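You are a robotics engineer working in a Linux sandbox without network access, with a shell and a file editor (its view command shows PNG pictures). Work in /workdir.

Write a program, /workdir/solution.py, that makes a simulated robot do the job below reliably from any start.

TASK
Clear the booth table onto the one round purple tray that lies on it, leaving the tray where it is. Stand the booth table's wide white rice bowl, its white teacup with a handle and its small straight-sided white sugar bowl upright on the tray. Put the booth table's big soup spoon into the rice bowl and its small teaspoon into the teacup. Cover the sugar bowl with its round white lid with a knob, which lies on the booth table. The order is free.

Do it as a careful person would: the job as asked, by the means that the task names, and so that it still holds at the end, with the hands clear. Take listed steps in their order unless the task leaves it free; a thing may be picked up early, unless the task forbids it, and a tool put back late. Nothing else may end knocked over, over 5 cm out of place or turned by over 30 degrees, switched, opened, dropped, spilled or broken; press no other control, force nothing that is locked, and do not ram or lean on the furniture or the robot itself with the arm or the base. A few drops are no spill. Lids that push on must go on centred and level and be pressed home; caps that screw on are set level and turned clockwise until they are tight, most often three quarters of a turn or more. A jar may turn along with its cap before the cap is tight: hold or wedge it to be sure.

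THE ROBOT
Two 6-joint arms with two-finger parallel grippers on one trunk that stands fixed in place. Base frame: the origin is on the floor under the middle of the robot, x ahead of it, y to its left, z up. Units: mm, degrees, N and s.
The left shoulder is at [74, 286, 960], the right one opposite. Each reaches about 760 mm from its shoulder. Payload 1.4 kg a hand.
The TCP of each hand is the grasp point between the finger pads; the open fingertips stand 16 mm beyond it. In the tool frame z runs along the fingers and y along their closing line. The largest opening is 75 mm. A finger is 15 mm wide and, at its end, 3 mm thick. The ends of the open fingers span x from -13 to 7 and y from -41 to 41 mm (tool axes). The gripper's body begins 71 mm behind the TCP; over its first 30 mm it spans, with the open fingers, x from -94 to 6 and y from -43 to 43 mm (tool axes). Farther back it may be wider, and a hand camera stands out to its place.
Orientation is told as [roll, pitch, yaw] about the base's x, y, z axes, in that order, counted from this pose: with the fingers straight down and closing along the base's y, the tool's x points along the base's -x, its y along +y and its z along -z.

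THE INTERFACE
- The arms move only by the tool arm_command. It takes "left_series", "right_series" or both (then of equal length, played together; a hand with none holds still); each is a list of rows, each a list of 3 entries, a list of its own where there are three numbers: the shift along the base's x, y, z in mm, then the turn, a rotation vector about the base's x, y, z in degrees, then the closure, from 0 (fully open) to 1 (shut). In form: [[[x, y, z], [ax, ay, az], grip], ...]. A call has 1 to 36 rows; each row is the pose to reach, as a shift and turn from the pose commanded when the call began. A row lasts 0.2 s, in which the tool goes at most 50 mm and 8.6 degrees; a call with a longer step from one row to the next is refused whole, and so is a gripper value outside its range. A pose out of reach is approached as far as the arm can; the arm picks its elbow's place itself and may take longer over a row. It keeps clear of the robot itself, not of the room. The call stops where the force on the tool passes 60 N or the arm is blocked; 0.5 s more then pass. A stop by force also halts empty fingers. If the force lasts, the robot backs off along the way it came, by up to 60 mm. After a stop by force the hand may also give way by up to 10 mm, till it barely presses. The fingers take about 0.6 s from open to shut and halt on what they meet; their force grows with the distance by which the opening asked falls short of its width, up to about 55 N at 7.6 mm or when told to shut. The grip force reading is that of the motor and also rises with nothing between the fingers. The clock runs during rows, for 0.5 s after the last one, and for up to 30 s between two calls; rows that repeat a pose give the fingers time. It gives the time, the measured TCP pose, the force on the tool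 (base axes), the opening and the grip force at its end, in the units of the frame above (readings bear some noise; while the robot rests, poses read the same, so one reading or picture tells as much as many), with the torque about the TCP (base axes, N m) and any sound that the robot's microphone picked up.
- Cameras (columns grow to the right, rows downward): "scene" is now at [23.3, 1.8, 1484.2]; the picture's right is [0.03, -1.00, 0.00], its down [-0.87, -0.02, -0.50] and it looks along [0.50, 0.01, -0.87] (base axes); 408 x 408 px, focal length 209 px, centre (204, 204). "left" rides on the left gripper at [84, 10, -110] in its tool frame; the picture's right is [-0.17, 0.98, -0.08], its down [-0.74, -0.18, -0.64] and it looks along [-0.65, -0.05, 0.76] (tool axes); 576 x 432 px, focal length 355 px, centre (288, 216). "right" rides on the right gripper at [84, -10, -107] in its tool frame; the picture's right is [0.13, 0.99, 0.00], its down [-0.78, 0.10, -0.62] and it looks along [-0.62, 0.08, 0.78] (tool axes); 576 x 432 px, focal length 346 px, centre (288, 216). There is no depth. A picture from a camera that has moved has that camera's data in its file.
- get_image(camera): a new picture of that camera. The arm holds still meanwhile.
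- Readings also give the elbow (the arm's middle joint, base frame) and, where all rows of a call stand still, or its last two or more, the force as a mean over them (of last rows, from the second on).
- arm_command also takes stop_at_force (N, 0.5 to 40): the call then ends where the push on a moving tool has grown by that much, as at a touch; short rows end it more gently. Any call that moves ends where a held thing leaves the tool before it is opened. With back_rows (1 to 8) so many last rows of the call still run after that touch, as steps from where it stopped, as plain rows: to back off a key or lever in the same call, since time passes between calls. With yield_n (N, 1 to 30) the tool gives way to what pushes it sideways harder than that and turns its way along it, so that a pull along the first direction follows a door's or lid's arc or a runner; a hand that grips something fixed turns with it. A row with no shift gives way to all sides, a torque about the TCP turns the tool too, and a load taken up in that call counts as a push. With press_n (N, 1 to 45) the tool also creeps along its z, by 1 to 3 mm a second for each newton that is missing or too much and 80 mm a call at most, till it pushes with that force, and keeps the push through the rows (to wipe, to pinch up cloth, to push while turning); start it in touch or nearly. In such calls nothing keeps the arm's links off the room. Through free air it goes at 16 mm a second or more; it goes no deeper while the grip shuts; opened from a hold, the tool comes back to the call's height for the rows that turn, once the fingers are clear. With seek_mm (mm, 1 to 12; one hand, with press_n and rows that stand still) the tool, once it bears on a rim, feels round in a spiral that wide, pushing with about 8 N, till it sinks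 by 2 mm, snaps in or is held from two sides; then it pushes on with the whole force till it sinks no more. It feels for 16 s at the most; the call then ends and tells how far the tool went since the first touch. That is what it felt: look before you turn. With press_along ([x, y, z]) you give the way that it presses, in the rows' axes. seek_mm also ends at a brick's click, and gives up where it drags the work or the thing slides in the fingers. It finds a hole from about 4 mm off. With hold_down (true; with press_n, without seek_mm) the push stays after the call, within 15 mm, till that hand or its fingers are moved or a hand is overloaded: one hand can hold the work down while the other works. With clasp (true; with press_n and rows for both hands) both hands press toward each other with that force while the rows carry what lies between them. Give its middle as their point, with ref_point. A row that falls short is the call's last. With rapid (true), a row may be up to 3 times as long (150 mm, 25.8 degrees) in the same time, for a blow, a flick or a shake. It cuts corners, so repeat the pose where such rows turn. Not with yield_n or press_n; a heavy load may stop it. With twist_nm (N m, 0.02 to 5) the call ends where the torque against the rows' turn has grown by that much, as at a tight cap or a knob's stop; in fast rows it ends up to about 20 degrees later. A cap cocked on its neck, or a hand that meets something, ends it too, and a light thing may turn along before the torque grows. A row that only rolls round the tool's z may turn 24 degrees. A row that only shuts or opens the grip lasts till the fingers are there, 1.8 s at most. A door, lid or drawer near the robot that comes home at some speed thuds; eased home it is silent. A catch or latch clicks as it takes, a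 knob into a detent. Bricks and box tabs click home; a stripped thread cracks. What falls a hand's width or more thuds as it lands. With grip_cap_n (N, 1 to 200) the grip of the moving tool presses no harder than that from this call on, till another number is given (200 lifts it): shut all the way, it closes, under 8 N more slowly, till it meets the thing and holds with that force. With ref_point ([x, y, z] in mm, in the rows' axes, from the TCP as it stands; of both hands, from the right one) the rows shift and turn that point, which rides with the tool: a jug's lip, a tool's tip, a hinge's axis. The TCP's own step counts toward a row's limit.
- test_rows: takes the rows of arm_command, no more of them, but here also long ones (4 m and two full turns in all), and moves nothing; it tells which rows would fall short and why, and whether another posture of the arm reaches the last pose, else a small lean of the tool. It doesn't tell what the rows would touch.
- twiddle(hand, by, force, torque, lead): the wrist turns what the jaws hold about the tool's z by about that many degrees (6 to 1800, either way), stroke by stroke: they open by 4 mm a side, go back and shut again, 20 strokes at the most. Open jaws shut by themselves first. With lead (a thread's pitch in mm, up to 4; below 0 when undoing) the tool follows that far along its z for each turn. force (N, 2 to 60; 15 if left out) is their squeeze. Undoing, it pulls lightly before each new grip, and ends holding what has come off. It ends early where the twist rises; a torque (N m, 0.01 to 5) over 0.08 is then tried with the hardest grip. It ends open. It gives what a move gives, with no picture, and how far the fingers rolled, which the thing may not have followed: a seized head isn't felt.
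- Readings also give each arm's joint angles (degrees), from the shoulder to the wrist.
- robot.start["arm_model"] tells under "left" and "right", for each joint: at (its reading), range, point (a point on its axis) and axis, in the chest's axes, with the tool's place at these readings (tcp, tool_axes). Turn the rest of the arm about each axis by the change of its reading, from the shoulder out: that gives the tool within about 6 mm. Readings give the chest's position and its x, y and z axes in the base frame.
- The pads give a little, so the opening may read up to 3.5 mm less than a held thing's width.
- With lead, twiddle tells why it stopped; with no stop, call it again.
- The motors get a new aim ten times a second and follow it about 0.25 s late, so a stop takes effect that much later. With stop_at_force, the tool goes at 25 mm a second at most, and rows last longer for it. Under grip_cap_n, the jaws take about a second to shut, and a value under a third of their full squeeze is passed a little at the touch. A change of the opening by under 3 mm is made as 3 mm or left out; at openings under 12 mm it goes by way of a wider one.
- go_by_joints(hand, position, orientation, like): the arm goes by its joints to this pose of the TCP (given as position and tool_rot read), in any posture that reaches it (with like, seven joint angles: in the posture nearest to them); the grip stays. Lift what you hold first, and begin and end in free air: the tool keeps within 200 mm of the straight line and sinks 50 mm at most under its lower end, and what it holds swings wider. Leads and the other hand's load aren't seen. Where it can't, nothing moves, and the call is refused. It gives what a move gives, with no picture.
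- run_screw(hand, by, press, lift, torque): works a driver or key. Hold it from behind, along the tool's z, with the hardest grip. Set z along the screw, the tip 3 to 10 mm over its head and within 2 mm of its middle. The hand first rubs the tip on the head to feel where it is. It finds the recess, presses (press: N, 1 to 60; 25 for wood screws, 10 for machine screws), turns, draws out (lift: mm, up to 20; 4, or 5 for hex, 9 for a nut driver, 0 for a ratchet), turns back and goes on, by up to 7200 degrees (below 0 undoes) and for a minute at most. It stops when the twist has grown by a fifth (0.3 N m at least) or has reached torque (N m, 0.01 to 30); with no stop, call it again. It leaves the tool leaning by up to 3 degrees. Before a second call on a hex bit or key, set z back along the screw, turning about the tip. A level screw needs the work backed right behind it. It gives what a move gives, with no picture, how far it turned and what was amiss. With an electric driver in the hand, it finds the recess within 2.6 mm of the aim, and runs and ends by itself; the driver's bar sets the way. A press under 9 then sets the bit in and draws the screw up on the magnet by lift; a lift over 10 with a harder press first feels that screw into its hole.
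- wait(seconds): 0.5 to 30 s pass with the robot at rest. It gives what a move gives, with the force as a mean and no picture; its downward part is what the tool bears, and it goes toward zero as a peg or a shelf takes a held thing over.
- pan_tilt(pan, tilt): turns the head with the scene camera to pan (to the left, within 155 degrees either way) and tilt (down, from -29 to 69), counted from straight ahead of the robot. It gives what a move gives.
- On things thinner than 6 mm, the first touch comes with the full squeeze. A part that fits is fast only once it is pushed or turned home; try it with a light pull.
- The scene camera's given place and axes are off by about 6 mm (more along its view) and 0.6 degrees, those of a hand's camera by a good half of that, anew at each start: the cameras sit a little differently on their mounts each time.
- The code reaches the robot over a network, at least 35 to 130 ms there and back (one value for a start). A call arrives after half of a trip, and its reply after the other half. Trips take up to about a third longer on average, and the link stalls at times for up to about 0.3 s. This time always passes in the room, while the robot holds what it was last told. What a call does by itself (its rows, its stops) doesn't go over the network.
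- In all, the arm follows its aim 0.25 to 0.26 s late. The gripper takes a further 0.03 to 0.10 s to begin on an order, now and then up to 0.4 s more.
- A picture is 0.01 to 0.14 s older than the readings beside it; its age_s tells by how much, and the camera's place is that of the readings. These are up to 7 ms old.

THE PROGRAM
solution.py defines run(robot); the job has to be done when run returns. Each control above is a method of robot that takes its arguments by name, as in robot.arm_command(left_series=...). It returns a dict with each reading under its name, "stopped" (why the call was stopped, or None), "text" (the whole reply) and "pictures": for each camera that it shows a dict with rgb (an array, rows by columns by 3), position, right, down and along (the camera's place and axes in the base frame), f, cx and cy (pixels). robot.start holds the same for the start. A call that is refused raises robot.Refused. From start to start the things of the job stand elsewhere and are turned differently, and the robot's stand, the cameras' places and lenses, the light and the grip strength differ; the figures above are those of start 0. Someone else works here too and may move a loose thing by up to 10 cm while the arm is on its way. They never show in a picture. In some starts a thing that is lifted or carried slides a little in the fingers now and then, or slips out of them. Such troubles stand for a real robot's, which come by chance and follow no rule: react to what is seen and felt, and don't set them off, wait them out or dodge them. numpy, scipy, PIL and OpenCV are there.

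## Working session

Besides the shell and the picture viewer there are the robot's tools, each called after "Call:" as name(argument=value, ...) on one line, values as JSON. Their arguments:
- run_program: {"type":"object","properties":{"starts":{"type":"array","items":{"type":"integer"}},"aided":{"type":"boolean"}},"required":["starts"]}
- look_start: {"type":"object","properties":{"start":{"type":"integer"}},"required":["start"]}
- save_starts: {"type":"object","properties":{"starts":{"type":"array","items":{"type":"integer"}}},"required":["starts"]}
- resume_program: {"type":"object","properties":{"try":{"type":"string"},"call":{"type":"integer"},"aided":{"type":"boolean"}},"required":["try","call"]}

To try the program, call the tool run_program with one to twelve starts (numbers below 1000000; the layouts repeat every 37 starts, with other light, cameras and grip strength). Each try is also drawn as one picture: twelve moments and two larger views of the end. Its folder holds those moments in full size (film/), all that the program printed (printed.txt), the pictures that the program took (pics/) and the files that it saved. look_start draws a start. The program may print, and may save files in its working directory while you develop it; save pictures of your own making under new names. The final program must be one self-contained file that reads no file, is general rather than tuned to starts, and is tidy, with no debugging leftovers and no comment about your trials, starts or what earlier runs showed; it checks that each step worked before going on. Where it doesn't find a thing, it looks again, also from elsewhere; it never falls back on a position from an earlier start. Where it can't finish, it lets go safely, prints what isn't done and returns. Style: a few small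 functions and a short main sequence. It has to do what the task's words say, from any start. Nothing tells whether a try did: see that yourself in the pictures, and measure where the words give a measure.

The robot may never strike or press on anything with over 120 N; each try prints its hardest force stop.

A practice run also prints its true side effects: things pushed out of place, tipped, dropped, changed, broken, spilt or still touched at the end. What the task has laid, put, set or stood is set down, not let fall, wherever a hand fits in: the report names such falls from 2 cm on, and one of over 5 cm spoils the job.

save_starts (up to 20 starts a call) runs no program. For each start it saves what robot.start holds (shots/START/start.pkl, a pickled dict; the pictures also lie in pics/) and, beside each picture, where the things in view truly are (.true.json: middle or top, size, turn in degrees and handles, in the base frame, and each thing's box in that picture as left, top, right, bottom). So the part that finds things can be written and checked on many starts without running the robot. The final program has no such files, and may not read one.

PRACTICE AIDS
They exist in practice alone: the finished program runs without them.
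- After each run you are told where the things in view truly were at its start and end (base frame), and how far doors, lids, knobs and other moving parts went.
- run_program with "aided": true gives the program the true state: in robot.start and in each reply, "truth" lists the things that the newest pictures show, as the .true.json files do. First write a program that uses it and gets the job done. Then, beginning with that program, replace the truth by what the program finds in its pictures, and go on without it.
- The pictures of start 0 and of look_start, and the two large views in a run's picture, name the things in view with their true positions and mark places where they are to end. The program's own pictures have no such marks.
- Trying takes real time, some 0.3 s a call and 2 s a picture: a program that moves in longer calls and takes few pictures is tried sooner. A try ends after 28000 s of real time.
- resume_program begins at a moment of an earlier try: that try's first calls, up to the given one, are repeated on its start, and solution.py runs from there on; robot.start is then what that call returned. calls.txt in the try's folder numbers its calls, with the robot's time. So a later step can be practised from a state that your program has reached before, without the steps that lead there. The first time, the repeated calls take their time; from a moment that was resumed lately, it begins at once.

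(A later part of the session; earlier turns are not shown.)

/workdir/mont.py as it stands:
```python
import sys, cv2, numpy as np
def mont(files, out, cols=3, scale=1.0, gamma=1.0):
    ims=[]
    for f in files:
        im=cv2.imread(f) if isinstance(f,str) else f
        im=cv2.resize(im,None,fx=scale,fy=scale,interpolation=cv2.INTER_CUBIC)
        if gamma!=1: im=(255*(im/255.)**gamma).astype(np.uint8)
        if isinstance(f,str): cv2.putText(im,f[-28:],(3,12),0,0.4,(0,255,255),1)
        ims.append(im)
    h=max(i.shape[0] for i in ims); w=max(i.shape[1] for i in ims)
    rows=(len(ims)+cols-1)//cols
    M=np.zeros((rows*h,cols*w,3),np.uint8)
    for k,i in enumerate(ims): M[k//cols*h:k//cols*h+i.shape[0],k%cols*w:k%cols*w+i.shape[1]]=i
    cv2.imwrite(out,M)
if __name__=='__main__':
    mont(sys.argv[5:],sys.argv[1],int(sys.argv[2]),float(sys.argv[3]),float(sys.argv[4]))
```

Call:
run_program(starts=[209,210,211,222,224,228,231,237,241,242,245,248])

```text
start 209: the program ran to its end; ended at 534 s after 261 calls; force stops 0; side effects: none; picture: runs/034_start209/film.png
truly, at the start (base frame, mm): used rice bowl middle [474.0, -250.0, 784.0], turned -81.0 degrees; tray top [777.0, -115.0, 758.0], turned 38.0 degrees; used teacup middle [304.0, -66.0, 785.0], turned 108.0 degrees; sugar bowl middle [457.0, 27.0, 787.0], turned -59.0 degrees; sugar bowl lid middle [619.0, -365.0, 773.0], turned 41.0 degrees; used soup spoon middle [607.0, 168.0, 763.0], turned 34.0 degrees; teaspoon middle [404.0, 155.0, 761.0], turned 144.0 degrees
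truly, at the end (base frame, mm): used rice bowl middle [752.0, -241.0, 788.0], turned -76.0 degrees; tray top [777.0, -115.0, 758.0], turned 38.0 degrees; used teacup middle [701.0, -4.0, 789.0], turned 45.0 degrees; sugar bowl middle [655.0, -133.0, 791.0], turned -58.0 degrees; sugar bowl lid middle [655.0, -133.0, 834.0], turned 41.0 degrees; used soup spoon middle [769.0, -286.0, 812.0], turned 112.0 degrees; teaspoon middle [701.0, -42.0, 813.0], turned 104.0 degrees

start 210: the program ran to its end; ended at 564 s after 248 calls; force stops 0; side effects: none; picture: runs/034_start210/film.png
truly, at the start (base frame, mm): used rice bowl middle [523.0, -177.0, 789.0], turned 110.0 degrees; tray top [791.0, -78.0, 763.0], turned 131.0 degrees; used teacup middle [478.0, 80.0, 790.0], turned -24.0 degrees; sugar bowl middle [381.0, 8.0, 792.0], turned 39.0 degrees; sugar bowl lid middle [604.0, -336.0, 778.0], turned 39.0 degrees; used soup spoon middle [493.0, 211.0, 768.0], turned -37.0 degrees; teaspoon middle [391.0, 146.0, 766.0], turned 29.0 degrees; ordering sticker middle [605.0, -367.0, 759.0], turned -46.0 degrees
truly, at the end (base frame, mm): used rice bowl middle [727.0, 33.0, 793.0], turned 122.0 degrees; tray top [791.0, -78.0, 763.0], turned 131.0 degrees; used teacup middle [750.0, -194.0, 794.0], turned -29.0 degrees; sugar bowl middle [676.0, -100.0, 796.0], turned 38.0 degrees; sugar bowl lid middle [677.0, -101.0, 839.0], turned 38.0 degrees; used soup spoon middle [719.0, 81.0, 817.0], turned -81.0 degrees; teaspoon middle [743.0, -219.0, 817.0], turned 97.0 degrees
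A step failed: the soup spoon has moved.

start 211: the program ran to its end; ended at 497 s after 237 calls; force stops 0; side effects: none; picture: runs/034_start211/film.png
truly, at the start (base frame, mm): used rice bowl middle [500.0, -197.0, 783.0], turned 36.0 degrees; used teacup middle [300.0, -200.0, 784.0], turned 151.0 degrees; sugar bowl middle [271.0, -443.0, 785.0], turned -14.0 degrees; sugar bowl lid middle [274.0, -612.0, 771.0], turned 0.0 degrees; used soup spoon middle [680.0, -215.0, 762.0], turned 84.0 degrees; teaspoon middle [419.0, 39.0, 760.0], turned -42.0 degrees; ordering sticker middle [256.0, -636.0, 753.0], turned -84.0 degrees
truly, at the end (base frame, mm): used rice bowl middle [575.0, -447.0, 787.0], turned 32.0 degrees; tray top [585.0, -575.0, 757.0], turned 76.0 degrees; used teacup middle [521.0, -669.0, 788.0], turned 68.0 degrees; sugar bowl middle [457.0, -549.0, 789.0], turned -19.0 degrees; sugar bowl lid middle [457.0, -550.0, 833.0], turned 0.0 degrees; used soup spoon middle [565.0, -495.0, 810.0], turned 78.0 degrees; teaspoon middle [549.0, -683.0, 811.0], turned 171.0 degrees; toothpick holder lid middle [601.0, 642.0, 818.0], turned 0.0 degrees; bamboo caddy middle [521.0, 731.0, 773.0], turned 0.0 degrees; toothpick holder middle [601.0, 642.0, 785.0], turned 0.0 degrees; napkin box middle [539.0, 786.0, 784.0], turned 1.0 degrees

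start 222: the program ran to its end; ended at 501 s after 228 calls; force stops 0; side effects: none; picture: runs/034_start222/film.png
truly, at the start (base frame, mm): used rice bowl middle [500.0, -204.0, 779.0], turned -30.0 degrees; tray top [746.0, -50.0, 753.0], turned 61.0 degrees; used teacup middle [350.0, -115.0, 780.0], turned 103.0 degrees; sugar bowl middle [444.0, 28.0, 782.0], turned 61.0 degrees; sugar bowl lid middle [596.0, -339.0, 768.0], turned 43.0 degrees; used soup spoon middle [543.0, 274.0, 759.0], turned -132.0 degrees; teaspoon middle [264.0, 190.0, 757.0], turned -174.0 degrees; ordering sticker middle [599.0, -369.0, 750.0], turned -42.0 degrees
truly, at the end (base frame, mm): used rice bowl middle [725.0, 68.0, 783.0], turned -14.0 degrees; tray top [746.0, -50.0, 753.0], turned 61.0 degrees; used teacup middle [629.0, 4.0, 784.0], turned 90.0 degrees; sugar bowl middle [655.0, -123.0, 786.0], turned 58.0 degrees; sugar bowl lid middle [655.0, -123.0, 829.0], turned 43.0 degrees; used soup spoon middle [766.0, 95.0, 807.0], turned -141.0 degrees; teaspoon middle [657.0, 4.0, 808.0], turned -157.0 degrees

start 224: the program ran to its end; ended at 466 s after 215 calls; force stops 0; side effects: none; picture: runs/034_start224/film.png
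truly, at the start (base frame, mm): used rice bowl middle [496.0, -242.0, 782.0], turned 135.0 degrees; tray top [772.0, -111.0, 756.0], turned 21.0 degrees; used teacup middle [342.0, -109.0, 783.0], turned -46.0 degrees; sugar bowl middle [411.0, 6.0, 785.0], turned 30.0 degrees; sugar bowl lid middle [599.0, -382.0, 771.0], turned 39.0 degrees; used soup spoon middle [606.0, 233.0, 761.0], turned 64.0 degrees; teaspoon middle [198.0, 188.0, 759.0], turned 153.0 degrees
truly, at the end (base frame, mm): used rice bowl middle [715.0, 0.0, 786.0], turned 159.0 degrees; tray top [772.0, -111.0, 756.0], turned 21.0 degrees; used teacup middle [720.0, -234.0, 787.0], turned -48.0 degrees; sugar bowl middle [654.0, -121.0, 789.0], turned 31.0 degrees; sugar bowl lid middle [654.0, -120.0, 832.0], turned 34.0 degrees; used soup spoon middle [675.0, -29.0, 809.0], turned 41.0 degrees; teaspoon middle [723.0, -254.0, 811.0], turned 112.0 degrees

start 228: the program ran to its end; ended at 546 s after 259 calls; force stops 0; side effects: none; picture: runs/034_start228/film.png
truly, at the start (base frame, mm): used rice bowl middle [392.0, -172.0, 771.0], turned 0.0 degrees; tray top [666.0, -11.0, 745.0], turned 52.0 degrees; used teacup middle [340.0, -59.0, 772.0], turned 38.0 degrees; sugar bowl middle [316.0, 105.0, 774.0], turned 149.0 degrees; sugar bowl lid middle [518.0, -284.0, 760.0], turned 43.0 degrees; used soup spoon middle [357.0, 298.0, 750.0], turned -67.0 degrees; teaspoon middle [223.0, 200.0, 748.0], turned 7.0 degrees; ordering sticker middle [521.0, -314.0, 741.0], turned -41.0 degrees
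truly, at the end (base frame, mm): used rice bowl middle [640.0, 110.0, 775.0], turned 46.0 degrees; tray top [666.0, -11.0, 745.0], turned 52.0 degrees; used teacup middle [544.0, 9.0, 776.0], turned 34.0 degrees; sugar bowl middle [591.0, -128.0, 778.0], turned 135.0 degrees; sugar bowl lid middle [592.0, -129.0, 821.0], turned 43.0 degrees; used soup spoon middle [640.0, 158.0, 798.0], turned -88.0 degrees; teaspoon middle [534.0, -30.0, 800.0], turned 80.0 degrees

start 231: the program ran to its end; ended at 720 s after 316 calls; force stops 0; side effects: none; picture: runs/034_start231/film.png
truly, at the start (base frame, mm): used rice bowl middle [631.0, 247.0, 785.0], turned 89.0 degrees; tray top [653.0, 551.0, 759.0], turned 78.0 degrees; used teacup middle [475.0, 266.0, 786.0], turned 47.0 degrees; sugar bowl middle [310.0, 340.0, 788.0], turned -12.0 degrees; sugar bowl lid middle [762.0, 273.0, 774.0], turned 95.0 degrees; used soup spoon middle [310.0, 215.0, 764.0], turned 173.0 degrees; teaspoon middle [263.0, 569.0, 762.0], turned 103.0 degrees
truly, at the end (base frame, mm): used rice bowl middle [586.0, 665.0, 789.0], turned 121.0 degrees; tray top [653.0, 551.0, 759.0], turned 78.0 degrees; used teacup middle [645.0, 435.0, 790.0], turned 40.0 degrees; sugar bowl middle [536.0, 507.0, 792.0], turned -5.0 degrees; sugar bowl lid middle [536.0, 506.0, 835.0], turned 52.0 degrees; used soup spoon middle [574.0, 718.0, 814.0], turned -72.0 degrees; teaspoon middle [637.0, 459.0, 814.0], turned -87.0 degrees
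A step failed: the left arm stopped: stopped in row 6 (left hand): the held thing left the tool; the commanded pose is now the measured one.
A step failed: the lid is not where it should be.
A step failed: the left arm stopped: stopped in row 6 (left hand): the held thing left the tool; the commanded pose is now the measured one.

start 237: the program ran to its end; ended at 560 s after 268 calls; force stops 0; side effects: none; picture: runs/034_start237/film.png
truly, at the start (base frame, mm): used rice bowl middle [257.0, -549.0, 781.0], turned -75.0 degrees; used teacup middle [409.0, -307.0, 782.0], turned 76.0 degrees; sugar bowl middle [269.0, -337.0, 783.0], turned -105.0 degrees; used soup spoon middle [564.0, -278.0, 760.0], turned 168.0 degrees; teaspoon middle [345.0, -129.0, 758.0], turned -29.0 degrees; silk rose middle [398.0, 590.0, 860.0], turned -2.0 degrees; bud vase middle [394.0, 589.0, 819.0], turned 0.0 degrees; bamboo caddy middle [513.0, 595.0, 771.0], turned 0.0 degrees
truly, at the end (base frame, mm): used rice bowl middle [616.0, -613.0, 785.0], turned -15.0 degrees; tray top [555.0, -727.0, 755.0], turned -9.0 degrees; used teacup middle [461.0, -793.0, 786.0], turned 27.0 degrees; sugar bowl middle [447.0, -658.0, 787.0], turned -145.0 degrees; sugar bowl lid middle [447.0, -659.0, 831.0], turned -1.0 degrees; used soup spoon middle [607.0, -660.0, 808.0], turned 76.0 degrees; silk rose middle [398.0, 590.0, 860.0], turned -2.0 degrees; bud vase middle [394.0, 589.0, 819.0], turned 0.0 degrees; bamboo caddy middle [513.0, 595.0, 771.0], turned 0.0 degrees; napkin box middle [532.0, 650.0, 781.0], turned 1.0 degrees; table number middle [641.0, 630.0, 819.0], turned 90.0 degrees

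start 241: the program ran to its end; ended at 663 s after 303 calls; force stops 0; side effects: none; picture: runs/034_start241/film.png
truly, at the start (base frame, mm): used rice bowl middle [507.0, -229.0, 782.0], turned 44.0 degrees; tray top [763.0, -45.0, 756.0], turned 48.0 degrees; used teacup middle [454.0, 78.0, 783.0], turned -2.0 degrees; sugar bowl middle [423.0, -132.0, 785.0], turned -53.0 degrees; sugar bowl lid middle [627.0, -312.0, 771.0], turned 45.0 degrees; used soup spoon middle [306.0, 186.0, 762.0], turned -128.0 degrees
truly, at the end (base frame, mm): used rice bowl middle [735.0, -166.0, 786.0], turned 45.0 degrees; tray top [763.0, -45.0, 756.0], turned 48.0 degrees; used teacup middle [693.0, 63.0, 787.0], turned 3.0 degrees; sugar bowl middle [640.0, -51.0, 789.0], turned -54.0 degrees; sugar bowl lid middle [640.0, -51.0, 832.0], turned 45.0 degrees; used soup spoon middle [755.0, -210.0, 810.0], turned 112.0 degrees; teaspoon middle [712.0, 47.0, 812.0], turned 168.0 degrees; toothpick holder lid middle [-22.0, 810.0, 818.0], turned 45.0 degrees; toothpick holder middle [-22.0, 810.0, 784.0], turned 45.0 degrees; table number middle [-76.0, 931.0, 820.0], turned 135.0 degrees; bamboo caddy middle [-142.0, 816.0, 772.0], turned 45.0 degrees; bud vase middle [-221.0, 727.0, 821.0], turned 45.0 degrees

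start 242: the program ran to its end; ended at 502 s after 233 calls; force stops 0; side effects: none; picture: runs/034_start242/film.png
truly, at the start (base frame, mm): used rice bowl middle [182.0, -631.0, 772.0], turned -140.0 degrees; tray top [496.0, -723.0, 746.0], turned -5.0 degrees; used teacup middle [204.0, -477.0, 773.0], turned 80.0 degrees; sugar bowl middle [406.0, -335.0, 774.0], turned -139.0 degrees; sugar bowl lid middle [186.0, -789.0, 760.0], turned -2.0 degrees; used soup spoon middle [516.0, -268.0, 751.0], turned -92.0 degrees; teaspoon middle [347.0, -168.0, 749.0], turned -47.0 degrees; silk rose middle [379.0, 540.0, 851.0], turned -4.0 degrees; bud vase middle [374.0, 539.0, 810.0], turned -2.0 degrees; ordering sticker middle [167.0, -813.0, 742.0], turned -87.0 degrees; toothpick holder middle [570.0, 449.0, 774.0], turned -2.0 degrees; bamboo caddy middle [494.0, 541.0, 762.0], turned -2.0 degrees; napkin box middle [515.0, 595.0, 774.0], turned -1.0 degrees
truly, at the end (base frame, mm): used rice bowl middle [521.0, -590.0, 776.0], turned -139.0 degrees; tray top [496.0, -723.0, 746.0], turned -5.0 degrees; used teacup middle [386.0, -758.0, 777.0], turned 6.0 degrees; sugar bowl middle [382.0, -653.0, 778.0], turned -142.0 degrees; sugar bowl lid middle [382.0, -653.0, 822.0], turned -2.0 degrees; used soup spoon middle [570.0, -579.0, 800.0], turned -156.0 degrees; silk rose middle [379.0, 540.0, 851.0], turned -4.0 degrees; bud vase middle [374.0, 539.0, 810.0], turned -2.0 degrees; toothpick holder middle [570.0, 449.0, 774.0], turned -2.0 degrees; bamboo caddy middle [494.0, 541.0, 762.0], turned -2.0 degrees; napkin box middle [515.0, 595.0, 774.0], turned -1.0 degrees; table number middle [623.0, 571.0, 810.0], turned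 88.0 degrees

start 245: the program ran to its end; ended at 493 s after 220 calls; force stops 0; side effects: none; picture: runs/034_start245/film.png
truly, at the start (base frame, mm): used rice bowl middle [468.0, 70.0, 790.0], turned 112.0 degrees; tray top [763.0, -92.0, 764.0], turned -153.0 degrees; used teacup middle [339.0, -45.0, 791.0], turned 127.0 degrees; sugar bowl middle [489.0, -245.0, 792.0], turned -55.0 degrees; sugar bowl lid middle [595.0, -356.0, 778.0], turned 39.0 degrees; used soup spoon middle [531.0, 188.0, 769.0], turned -9.0 degrees; teaspoon middle [282.0, 104.0, 767.0], turned 176.0 degrees
truly, at the end (base frame, mm): used rice bowl middle [708.0, 24.0, 794.0], turned 108.0 degrees; tray top [763.0, -92.0, 764.0], turned -153.0 degrees; used teacup middle [700.0, -186.0, 795.0], turned 88.0 degrees; sugar bowl middle [624.0, -91.0, 796.0], turned -53.0 degrees; sugar bowl lid middle [624.0, -91.0, 840.0], turned 42.0 degrees; used soup spoon middle [727.0, 69.0, 817.0], turned -112.0 degrees; teaspoon middle [721.0, -220.0, 818.0], turned 137.0 degrees

start 248: the program ran to its end; ended at 487 s after 233 calls; force stops 0; side effects: none; picture: runs/034_start248/film.png
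truly, at the start (base frame, mm): used rice bowl middle [500.0, -197.0, 783.0], turned 36.0 degrees; tray top [585.0, -576.0, 757.0], turned 76.0 degrees; used teacup middle [300.0, -200.0, 784.0], turned 151.0 degrees; sugar bowl middle [271.0, -443.0, 785.0], turned -14.0 degrees; sugar bowl lid middle [274.0, -612.0, 771.0], turned 0.0 degrees; used soup spoon middle [680.0, -215.0, 762.0], turned 84.0 degrees; teaspoon middle [419.0, 39.0, 760.0], turned -42.0 degrees; ordering sticker middle [255.0, -636.0, 753.0], turned -84.0 degrees
truly, at the end (base frame, mm): used rice bowl middle [576.0, -442.0, 787.0], turned 33.0 degrees; used teacup middle [520.0, -670.0, 788.0], turned 95.0 degrees; sugar bowl middle [501.0, -539.0, 789.0], turned -14.0 degrees; sugar bowl lid middle [501.0, -539.0, 833.0], turned 0.0 degrees; used soup spoon middle [602.0, -401.0, 810.0], turned -123.0 degrees; teaspoon middle [553.0, -686.0, 811.0], turned 173.0 degrees; toothpick holder lid middle [601.0, 642.0, 818.0], turned 0.0 degrees; bamboo caddy middle [521.0, 731.0, 773.0], turned 0.0 degrees; toothpick holder middle [601.0, 642.0, 785.0], turned 0.0 degrees
```

```bash
cd /workdir && cat > t_last.py <<'E'
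import sys,glob,cv2
from mont import mont
ims=[]
for r in sys.argv[1].split(','):
    for f in sorted(glob.glob('runs/%s/pics/*.png'%r))[-int(sys.argv[2]):]:
        im=cv2.imread(f)[::-1,::-1][110:,70:-70].copy(); im=cv2.resize(im,None,fx=float(sys.argv[4]),fy=float(sys.argv[4])); cv2.putText(im,r[4:]+' '+f.split('/')[-1],(3,16),0,0.55,(0,255,255),2); ims.append(im)
mont(ims,'v/a.png',int(sys.argv[3]))
E
python3 t_last.py 034_start237,034_start242 3 3 1
```

```text
(no output)
```

View /workdir/v/a.png

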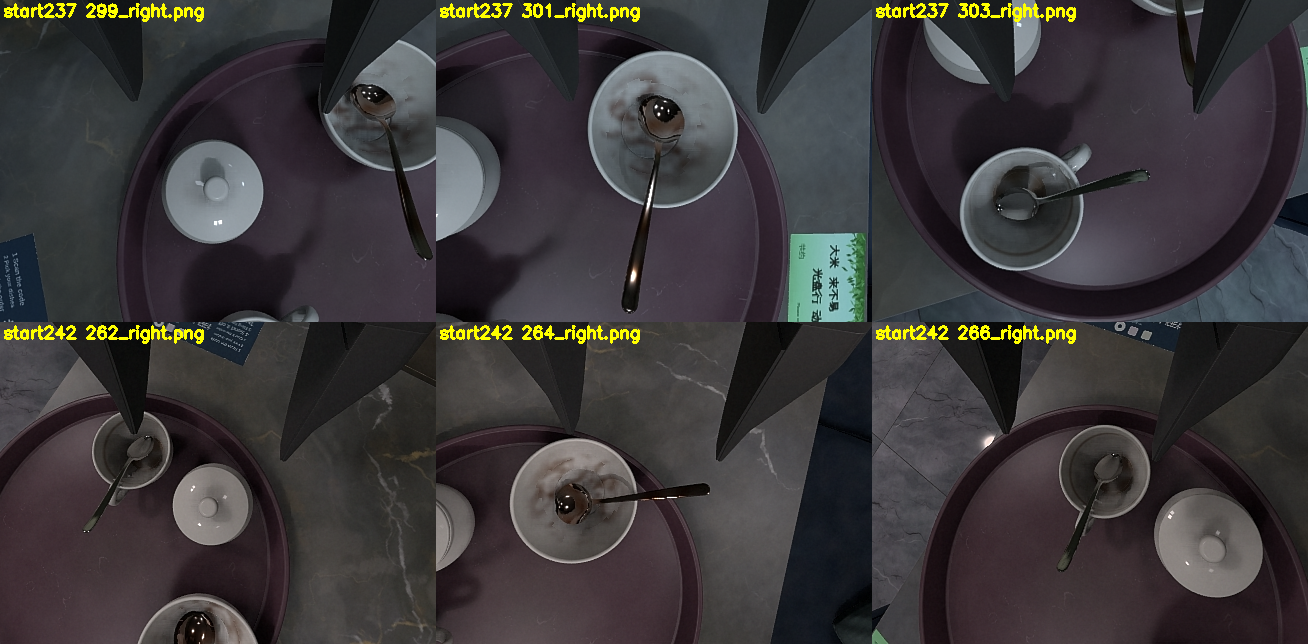

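Call:
run_program(starts=[27,28,29,30,31,32,33,34,35,36])

```text
start 27: the program ran to its end; ended at 545 s after 239 calls; force stops 0; side effects: none; picture: runs/035_start27/film.png
truly, at the start (base frame, mm): used rice bowl middle [438.0, -164.0, 773.0], turned 121.0 degrees; tray top [725.0, -47.0, 747.0], turned 26.0 degrees; used teacup middle [453.0, 105.0, 774.0], turned 95.0 degrees; sugar bowl middle [299.0, 17.0, 776.0], turned -126.0 degrees; sugar bowl lid middle [552.0, -303.0, 762.0], turned 39.0 degrees; teaspoon middle [324.0, 211.0, 751.0], turned 85.0 degrees; ordering sticker middle [553.0, -333.0, 744.0], turned -46.0 degrees
truly, at the end (base frame, mm): used rice bowl middle [601.0, -15.0, 777.0], turned 76.0 degrees; tray top [725.0, -47.0, 747.0], turned 26.0 degrees; used teacup middle [702.0, 78.0, 778.0], turned 166.0 degrees; sugar bowl middle [654.0, -156.0, 780.0], turned -155.0 degrees; sugar bowl lid middle [654.0, -157.0, 823.0], turned 38.0 degrees; used soup spoon middle [581.0, -58.0, 801.0], turned 63.0 degrees; teaspoon middle [725.0, 45.0, 802.0], turned 103.0 degrees
A step failed: the rice bowl is not where it should be.

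start 28: the program ran to its end; ended at 593 s after 267 calls; force stops 0; side effects: none; picture: runs/035_start28/film.png
truly, at the start (base frame, mm): used rice bowl middle [581.0, -175.0, 785.0], turned 37.0 degrees; tray top [786.0, 76.0, 759.0], turned 63.0 degrees; used teacup middle [430.0, -75.0, 786.0], turned 163.0 degrees; sugar bowl middle [463.0, 158.0, 788.0], turned 78.0 degrees; sugar bowl lid middle [678.0, -241.0, 774.0], turned 52.0 degrees; used soup spoon middle [417.0, 330.0, 765.0], turned -35.0 degrees; teaspoon middle [314.0, 232.0, 762.0], turned -77.0 degrees
truly, at the end (base frame, mm): used rice bowl middle [715.0, -31.0, 789.0], turned 37.0 degrees; tray top [786.0, 76.0, 759.0], turned 63.0 degrees; used teacup middle [730.0, 187.0, 790.0], turned -175.0 degrees; sugar bowl middle [672.0, 100.0, 792.0], turned 75.0 degrees; sugar bowl lid middle [671.0, 100.0, 835.0], turned 51.0 degrees; used soup spoon middle [687.0, -71.0, 813.0], turned 53.0 degrees; teaspoon middle [769.0, 205.0, 814.0], turned -143.0 degrees

start 29: the program ran to its end; ended at 543 s after 244 calls; force stops 0; side effects: none; picture: runs/035_start29/film.png
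truly, at the start (base frame, mm): used rice bowl middle [471.0, -170.0, 781.0], turned 33.0 degrees; tray top [739.0, 9.0, 755.0], turned 51.0 degrees; used teacup middle [455.0, -33.0, 782.0], turned 36.0 degrees; sugar bowl middle [385.0, 82.0, 783.0], turned -26.0 degrees; sugar bowl lid middle [605.0, -289.0, 769.0], turned 42.0 degrees; used soup spoon middle [293.0, 301.0, 760.0], turned -178.0 degrees; teaspoon middle [435.0, 273.0, 758.0], turned 41.0 degrees
truly, at the end (base frame, mm): used rice bowl middle [689.0, 118.0, 785.0], turned 62.0 degrees; tray top [739.0, 9.0, 755.0], turned 51.0 degrees; used teacup middle [632.0, 11.0, 786.0], turned 3.0 degrees; sugar bowl middle [616.0, -79.0, 787.0], turned -36.0 degrees; sugar bowl lid middle [616.0, -79.0, 831.0], turned 57.0 degrees; used soup spoon middle [718.0, 157.0, 808.0], turned -130.0 degrees; teaspoon middle [606.0, -18.0, 810.0], turned 57.0 degrees; bamboo caddy middle [-101.0, 879.0, 771.0], turned 42.0 degrees

start 30: the program ran to its end; ended at 605 s after 279 calls; force stops 0; side effects: none; picture: runs/035_start30/film.png
truly, at the start (base frame, mm): used rice bowl middle [291.0, -526.0, 777.0], turned 3.0 degrees; used teacup middle [436.0, -159.0, 778.0], turned -63.0 degrees; sugar bowl middle [259.0, -339.0, 779.0], turned -9.0 degrees; sugar bowl lid middle [324.0, -647.0, 765.0], turned 6.0 degrees; used soup spoon middle [645.0, -208.0, 756.0], turned 5.0 degrees; teaspoon middle [347.0, -4.0, 754.0], turned 111.0 degrees; toothpick holder lid middle [522.0, 634.0, 812.0], turned 6.0 degrees
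truly, at the end (base frame, mm): used rice bowl middle [520.0, -463.0, 781.0], turned 16.0 degrees; tray top [627.0, -534.0, 751.0], turned 4.0 degrees; used teacup middle [621.0, -416.0, 782.0], turned -79.0 degrees; sugar bowl middle [576.0, -562.0, 783.0], turned -2.0 degrees; sugar bowl lid middle [575.0, -562.0, 827.0], turned 21.0 degrees; used soup spoon middle [546.0, -422.0, 804.0], turned -121.0 degrees; teaspoon middle [638.0, -431.0, 805.0], turned 119.0 degrees; toothpick holder lid middle [522.0, 634.0, 812.0], turned 6.0 degrees; toothpick holder middle [522.0, 634.0, 779.0], turned 6.0 degrees; bamboo caddy middle [433.0, 714.0, 767.0], turned 6.0 degrees
A step failed: the right arm stopped: stopped in row 6 (right hand): the held thing left the tool; the commanded pose is now the measured one.
A step failed: the right arm stopped: stopped in row 6 (right hand): the held thing left the tool; the commanded pose is now the measured one.

start 31: the program ran to its end; ended at 601 s after 255 calls; force stops 0; side effects: none; picture: runs/035_start31/film.png
truly, at the start (base frame, mm): used rice bowl middle [464.0, -127.0, 783.0], turned 55.0 degrees; tray top [686.0, 52.0, 757.0], turned 53.0 degrees; used teacup middle [375.0, -25.0, 784.0], turned 53.0 degrees; sugar bowl middle [316.0, 105.0, 785.0], turned -31.0 degrees; sugar bowl lid middle [562.0, -240.0, 771.0], turned 42.0 degrees; used soup spoon middle [422.0, 343.0, 762.0], turned 147.0 degrees; teaspoon middle [234.0, 234.0, 760.0], turned -113.0 degrees; ordering sticker middle [565.0, -270.0, 753.0], turned -42.0 degrees
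truly, at the end (base frame, mm): used rice bowl middle [647.0, -65.0, 787.0], turned 57.0 degrees; tray top [686.0, 52.0, 757.0], turned 53.0 degrees; used teacup middle [650.0, 183.0, 788.0], turned 44.0 degrees; sugar bowl middle [553.0, 69.0, 789.0], turned 37.0 degrees; sugar bowl lid middle [554.0, 68.0, 833.0], turned 44.0 degrees; used soup spoon middle [675.0, -25.0, 810.0], turned -123.0 degrees; teaspoon middle [669.0, 188.0, 811.0], turned -154.0 degrees

start 32: the program ran to its end; ended at 676 s after 279 calls; force stops 0; side effects: none; picture: runs/035_start32/film.png
truly, at the start (base frame, mm): used rice bowl middle [401.0, 231.0, 789.0], turned 57.0 degrees; tray top [705.0, 70.0, 763.0], turned -140.0 degrees; used teacup middle [334.0, 30.0, 790.0], turned 158.0 degrees; sugar bowl middle [450.0, -79.0, 791.0], turned -66.0 degrees; sugar bowl lid middle [563.0, -167.0, 777.0], turned 51.0 degrees; used soup spoon middle [440.0, 377.0, 768.0], turned -28.0 degrees; teaspoon middle [206.0, 232.0, 766.0], turned -20.0 degrees; ordering sticker middle [570.0, -197.0, 759.0], turned -34.0 degrees
truly, at the end (base frame, mm): used rice bowl middle [656.0, 171.0, 793.0], turned 52.0 degrees; tray top [705.0, 70.0, 763.0], turned -140.0 degrees; used teacup middle [660.0, -51.0, 794.0], turned 104.0 degrees; sugar bowl middle [575.0, 40.0, 795.0], turned -65.0 degrees; sugar bowl lid middle [575.0, 38.0, 839.0], turned 49.0 degrees; used soup spoon middle [655.0, 220.0, 816.0], turned -86.0 degrees; teaspoon middle [689.0, -46.0, 817.0], turned -148.0 degrees
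A step failed: the fingers missed the teaspoon.

start 33: the program ran to its end; ended at 540 s after 257 calls; force stops 0; side effects: none; picture: runs/035_start33/film.png
truly, at the start (base frame, mm): used rice bowl middle [397.0, 183.0, 777.0], turned -50.0 degrees; tray top [741.0, 131.0, 751.0], turned 47.0 degrees; used teacup middle [356.0, 24.0, 778.0], turned -21.0 degrees; sugar bowl middle [517.0, -88.0, 779.0], turned 147.0 degrees; sugar bowl lid middle [628.0, -177.0, 765.0], turned 51.0 degrees; used soup spoon middle [406.0, 403.0, 756.0], turned 67.0 degrees; teaspoon middle [252.0, 111.0, 754.0], turned 64.0 degrees
truly, at the end (base frame, mm): used rice bowl middle [704.0, 252.0, 781.0], turned -36.0 degrees; tray top [741.0, 131.0, 751.0], turned 47.0 degrees; used teacup middle [694.0, -1.0, 782.0], turned -33.0 degrees; sugar bowl middle [623.0, 124.0, 783.0], turned 145.0 degrees; sugar bowl lid middle [623.0, 124.0, 827.0], turned 66.0 degrees; used soup spoon middle [686.0, 208.0, 804.0], turned 67.0 degrees; teaspoon middle [712.0, -8.0, 805.0], turned 152.0 degrees

start 34: the program ran to its end; ended at 538 s after 246 calls; force stops 0; side effects: none; picture: runs/035_start34/film.png
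truly, at the start (base frame, mm): used rice bowl middle [510.0, -121.0, 788.0], turned -117.0 degrees; tray top [771.0, 104.0, 762.0], turned -142.0 degrees; used teacup middle [354.0, -4.0, 789.0], turned -134.0 degrees; sugar bowl middle [463.0, 153.0, 791.0], turned -42.0 degrees; sugar bowl lid middle [657.0, -215.0, 777.0], turned 50.0 degrees; used soup spoon middle [581.0, 356.0, 768.0], turned 6.0 degrees; teaspoon middle [321.0, 247.0, 765.0], turned -66.0 degrees
truly, at the end (base frame, mm): used rice bowl middle [668.0, 21.0, 792.0], turned -104.0 degrees; tray top [771.0, 104.0, 762.0], turned -142.0 degrees; used teacup middle [751.0, 219.0, 793.0], turned -98.0 degrees; sugar bowl middle [649.0, 150.0, 795.0], turned -41.0 degrees; sugar bowl lid middle [649.0, 150.0, 838.0], turned 58.0 degrees; used soup spoon middle [636.0, -15.0, 816.0], turned 48.0 degrees; teaspoon middle [759.0, 200.0, 817.0], turned 103.0 degrees

start 35: the program ran to its end; ended at 592 s after 269 calls; force stops 0; side effects: none; picture: runs/035_start35/film.png
truly, at the start (base frame, mm): used rice bowl middle [481.0, -265.0, 785.0], turned -74.0 degrees; tray top [748.0, -121.0, 759.0], turned 51.0 degrees; used teacup middle [344.0, -68.0, 786.0], turned 59.0 degrees; sugar bowl middle [449.0, 29.0, 787.0], turned 17.0 degrees; sugar bowl lid middle [591.0, -372.0, 773.0], turned 38.0 degrees; used soup spoon middle [594.0, 227.0, 764.0], turned -143.0 degrees; teaspoon middle [314.0, 148.0, 762.0], turned -158.0 degrees; ordering sticker middle [592.0, -402.0, 755.0], turned -46.0 degrees
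truly, at the end (base frame, mm): used rice bowl middle [678.0, -13.0, 789.0], turned -79.0 degrees; tray top [748.0, -121.0, 759.0], turned 51.0 degrees; used teacup middle [752.0, -245.0, 790.0], turned -18.0 degrees; sugar bowl middle [629.0, -154.0, 791.0], turned -29.0 degrees; sugar bowl lid middle [630.0, -156.0, 835.0], turned 38.0 degrees; used soup spoon middle [699.0, 31.0, 812.0], turned -111.0 degrees; teaspoon middle [771.0, -249.0, 813.0], turned 162.0 degrees
A step failed: the sugar bowl is not where it should be.

start 36: the program ran to its end; ended at 490 s after 219 calls; force stops 0; side effects: none; picture: runs/035_start36/film.png
truly, at the start (base frame, mm): used rice bowl middle [491.0, 244.0, 774.0], turned -53.0 degrees; tray top [766.0, 38.0, 748.0], turned 37.0 degrees; used teacup middle [370.0, -23.0, 775.0], turned -79.0 degrees; sugar bowl middle [497.0, -134.0, 777.0], turned 41.0 degrees; sugar bowl lid middle [614.0, -261.0, 763.0], turned 43.0 degrees; used soup spoon middle [579.0, 343.0, 754.0], turned -26.0 degrees; teaspoon middle [301.0, 94.0, 751.0], turned 105.0 degrees
truly, at the end (base frame, mm): used rice bowl middle [696.0, 157.0, 778.0], turned -39.0 degrees; tray top [767.0, 38.0, 748.0], turned 37.0 degrees; used teacup middle [702.0, -75.0, 779.0], turned -179.0 degrees; sugar bowl middle [635.0, 18.0, 781.0], turned 23.0 degrees; sugar bowl lid middle [636.0, 18.0, 824.0], turned 45.0 degrees; used soup spoon middle [709.0, 204.0, 802.0], turned -101.0 degrees; teaspoon middle [727.0, -45.0, 803.0], turned -107.0 degrees
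```

```bash
cd /workdir && python3 t_last.py $(for s in 27 28 29 30 31 32 33 34 35 36; do echo -n 035_start$s,; done | sed 's/,$//') 3 6 0.75; cp v/a.png v/b.png; head -5 runs/035_start30/calls.txt | cut -c1-200; grep -n -B3 -A1 "go_by_joints" runs/035_start30/calls.txt runs/034_start231/calls.txt | cut -c1-200; cmp solution.py runs/035_start30/solution.py && echo same; ls runs/035_start30/pics | tr '\n' ' '; echo; ls runs/035_start27/pics | tr '\n' ' '; echo; ls runs/035_start35/pics | tr '\n' ' '
```

```text
1 2.6 s arm_command
2 7.5 s arm_command
3 8.5 s pan_tilt
4 8.6 s get_image
5 20.8 s arm_command
runs/035_start30/calls.txt-16-16 44.2 s arm_command
runs/035_start30/calls.txt-17-17 45.9 s arm_command
runs/035_start30/calls.txt-18-18 48.6 s arm_command
runs/035_start30/calls.txt:19:19 49.4 s go_by_joints
runs/035_start30/calls.txt-20-20 50.5 s arm_command
--
runs/035_start30/calls.txt-221-221 468.3 s arm_command
runs/035_start30/calls.txt-222-222 468.4 s get_image
runs/035_start30/calls.txt-223-223 470.6 s arm_command
runs/035_start30/calls.txt:224:224 471.3 s go_by_joints
runs/035_start30/calls.txt-225-225 472.5 s arm_command
--
runs/034_start231/calls.txt-138-138 307.0 s arm_command
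runs/034_start231/calls.txt-139-139 309.1 s arm_command
runs/034_start231/calls.txt-140-140 311.5 s arm_command
runs/034_start231/calls.txt:141:141 312.3 s go_by_joints
runs/034_start231/calls.txt-142-142 313.5 s arm_command
--
runs/034_start231/calls.txt-261-261 599.7 s arm_command
runs/034_start231/calls.txt-262-262 599.8 s get_image
runs/034_start231/calls.txt-263-263 601.9 s arm_command
runs/034_start231/calls.txt:264:264 602.8 s go_by_joints
runs/034_start231/calls.txt-265-265 604.0 s arm_command
same
000_left.json 000_left.png 000_right.json 000_right.png 000_scene.json 000_scene.png 005_scene.json 005_scene.png 008_right.json 008_right.png 011_right.json 011_right.png 013_right.json 013_right.png 016_right.json 016_right.png 018_right.json 018_right.png 032_scene.json 032_scene.png 035_right.json 035_right.png 038_right.json 038_right.png 040_right.json 040_right.png 043_right.json 043_right.png 045_right.json 045_right.png 052_right.json 052_right.png 070_scene.json 070_scene.png 073_right.json 073_right.png 076_right.json 076_right.png 078_right.json 078_right.png 080_right.json 080_right.png 083_right.json 083_right.png 090_right.json 090_right.png 106_scene.json 106_scene.png 108_right.json 108_right.png 112_right.json 112_right.png 115_right.json 115_right.png 117_right.json 117_right.png 119_right.json 119_right.png 121_right.json 121_right.png 127_right.json 127_right.png 144_scene.json 144_scene.png 146_right.json 146_right.png 148_right.json 148_right.png 151_right.json 151_right.png 153_right.json 153_right.png 155_right.json 155_right.png 157_right.json 157_right.png 163_right.json 163_right.png 166_right.json 166_right.png 190_right.json 190_right.png 194_scene.json 194_scene.png 196_right.json 196_right.png 199_right.json 199_right.png 201_right.json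 201_right.png 203_right.json 203_right.png 215_scene.json 215_scene.png 217_scene.json 217_scene.png 235_right.json 235_right.png 238_scene.json 238_scene.png 240_right.json 240_right.png 242_right.json 242_right.png 244_right.json 244_right.png 247_right.json 247_right.png 257_scene.json 257_scene.png 265_scene.json 265_scene.png 267_right.json 267_right.png 270_right.json 270_right.png 273_right.json 273_right.png 275_right.json 275_right.png 286_scene.json 286_scene.png 288_scene.json 288_scene.png 305_right.json 305_right.png 309_scene.json 309_scene.png 311_right.json 311_right.png 313_right.json 313_right.png 315_right.json 315_right.png 
000_left.json 000_left.png 000_right.json 000_right.png 000_scene.json 000_scene.png 005_scene.json 005_scene.png 008_right.json 008_right.png 011_right.json 011_right.png 013_right.json 013_right.png 016_right.json 016_right.png 018_right.json 018_right.png 026_scene.json 026_scene.png 029_right.json 029_right.png 032_right.json 032_right.png 034_right.json 034_right.png 037_right.json 037_right.png 039_right.json 039_right.png 046_right.json 046_right.png 062_scene.json 062_scene.png 065_right.json 065_right.png 068_right.json 068_right.png 070_right.json 070_right.png 072_right.json 072_right.png 075_right.json 075_right.png 081_right.json 081_right.png 096_scene.json 096_scene.png 098_right.json 098_right.png 102_left.json 102_left.png 104_left.json 104_left.png 107_left.json 107_left.png 109_left.json 109_left.png 117_left.json 117_left.png 134_scene.json 134_scene.png 136_left.json 136_left.png 140_right.json 140_right.png 142_right.json 142_right.png 144_right.json 144_right.png 147_right.json 147_right.png 149_right.json 149_right.png 155_right.json 155_right.png 160_right.json 160_right.png 175_right.json 175_right.png 178_scene.json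 178_scene.png 180_right.json 180_right.png 184_left.json 184_left.png 186_left.json 186_left.png 188_left.json 188_left.png 199_scene.json 199_scene.png 201_scene.json 201_scene.png 218_left.json 218_left.png 221_scene.json 221_scene.png 223_left.json 223_left.png 226_left.json 226_left.png 229_left.json 229_left.png 231_left.json 231_left.png 242_scene.json 242_scene.png 244_scene.json 244_scene.png 263_left.json 263_left.png 266_scene.json 266_scene.png 268_right.json 268_right.png 270_right.json 270_right.png 272_right.json 272_right.png 
000_left.json 000_left.png 000_right.json 000_right.png 000_scene.json 000_scene.png 005_scene.json 005_scene.png 008_right.json 008_right.png 011_right.json 011_right.png 013_right.json 013_right.png 016_right.json 016_right.png 024_scene.json 024_scene.png 027_right.json 027_right.png 030_right.json 030_right.png 032_right.json 032_right.png 035_right.json 035_right.png 037_right.json 037_right.png 044_right.json 044_right.png 063_scene.json 063_scene.png 066_right.json 066_right.png 069_right.json 069_right.png 071_right.json 071_right.png 073_right.json 073_right.png 076_right.json 076_right.png 085_right.json 085_right.png 102_scene.json 102_scene.png 104_right.json 104_right.png 107_right.json 107_right.png 109_right.json 109_right.png 111_right.json 111_right.png 113_right.json 113_right.png 119_right.json 119_right.png 138_scene.json 138_scene.png 140_right.json 140_right.png 142_right.json 142_right.png 145_right.json 145_right.png 147_right.json 147_right.png 149_right.json 149_right.png 151_right.json 151_right.png 157_right.json 157_right.png 159_right.json 159_right.png 176_right.json 176_right.png 180_scene.json 180_scene.png 182_right.json 182_right.png 185_right.json 185_right.png 187_right.json 187_right.png 189_right.json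 189_right.png 200_scene.json 200_scene.png 202_scene.json 202_scene.png 220_right.json 220_right.png 223_scene.json 223_scene.png 225_left.json 225_left.png 227_left.json 227_left.png 229_left.json 229_left.png 254_scene.json 254_scene.png 256_left.json 256_left.png 258_left.json 258_left.png 260_left.json 260_left.png 263_left.json 263_left.png 274_scene.json 274_scene.png 276_scene.json 276_scene.png 296_left.json 296_left.png 299_scene.json 299_scene.png 301_right.json 301_right.png 303_right.json 303_right.png 305_right.json 305_right.png 
```

View /workdir/v/b.png

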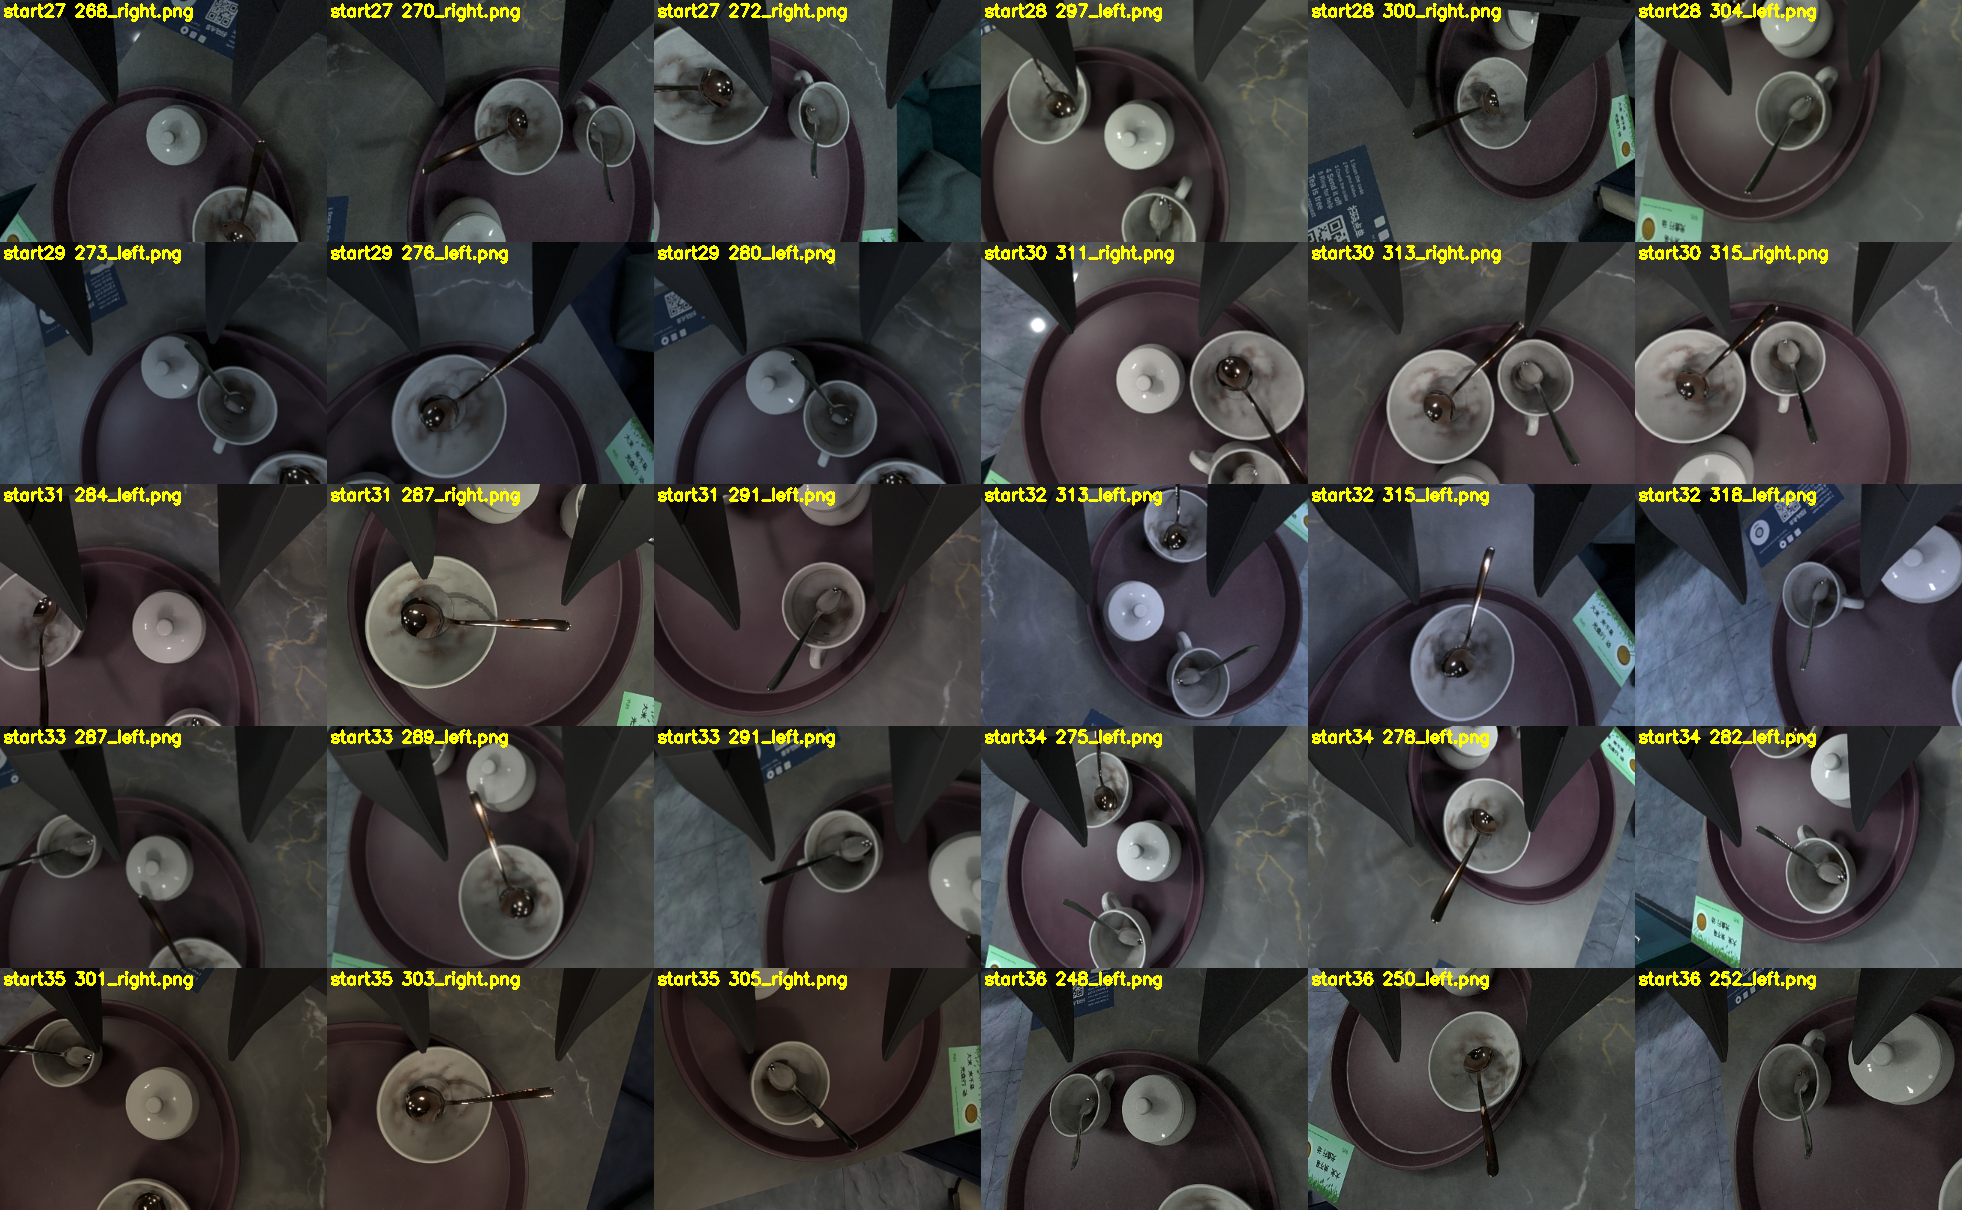

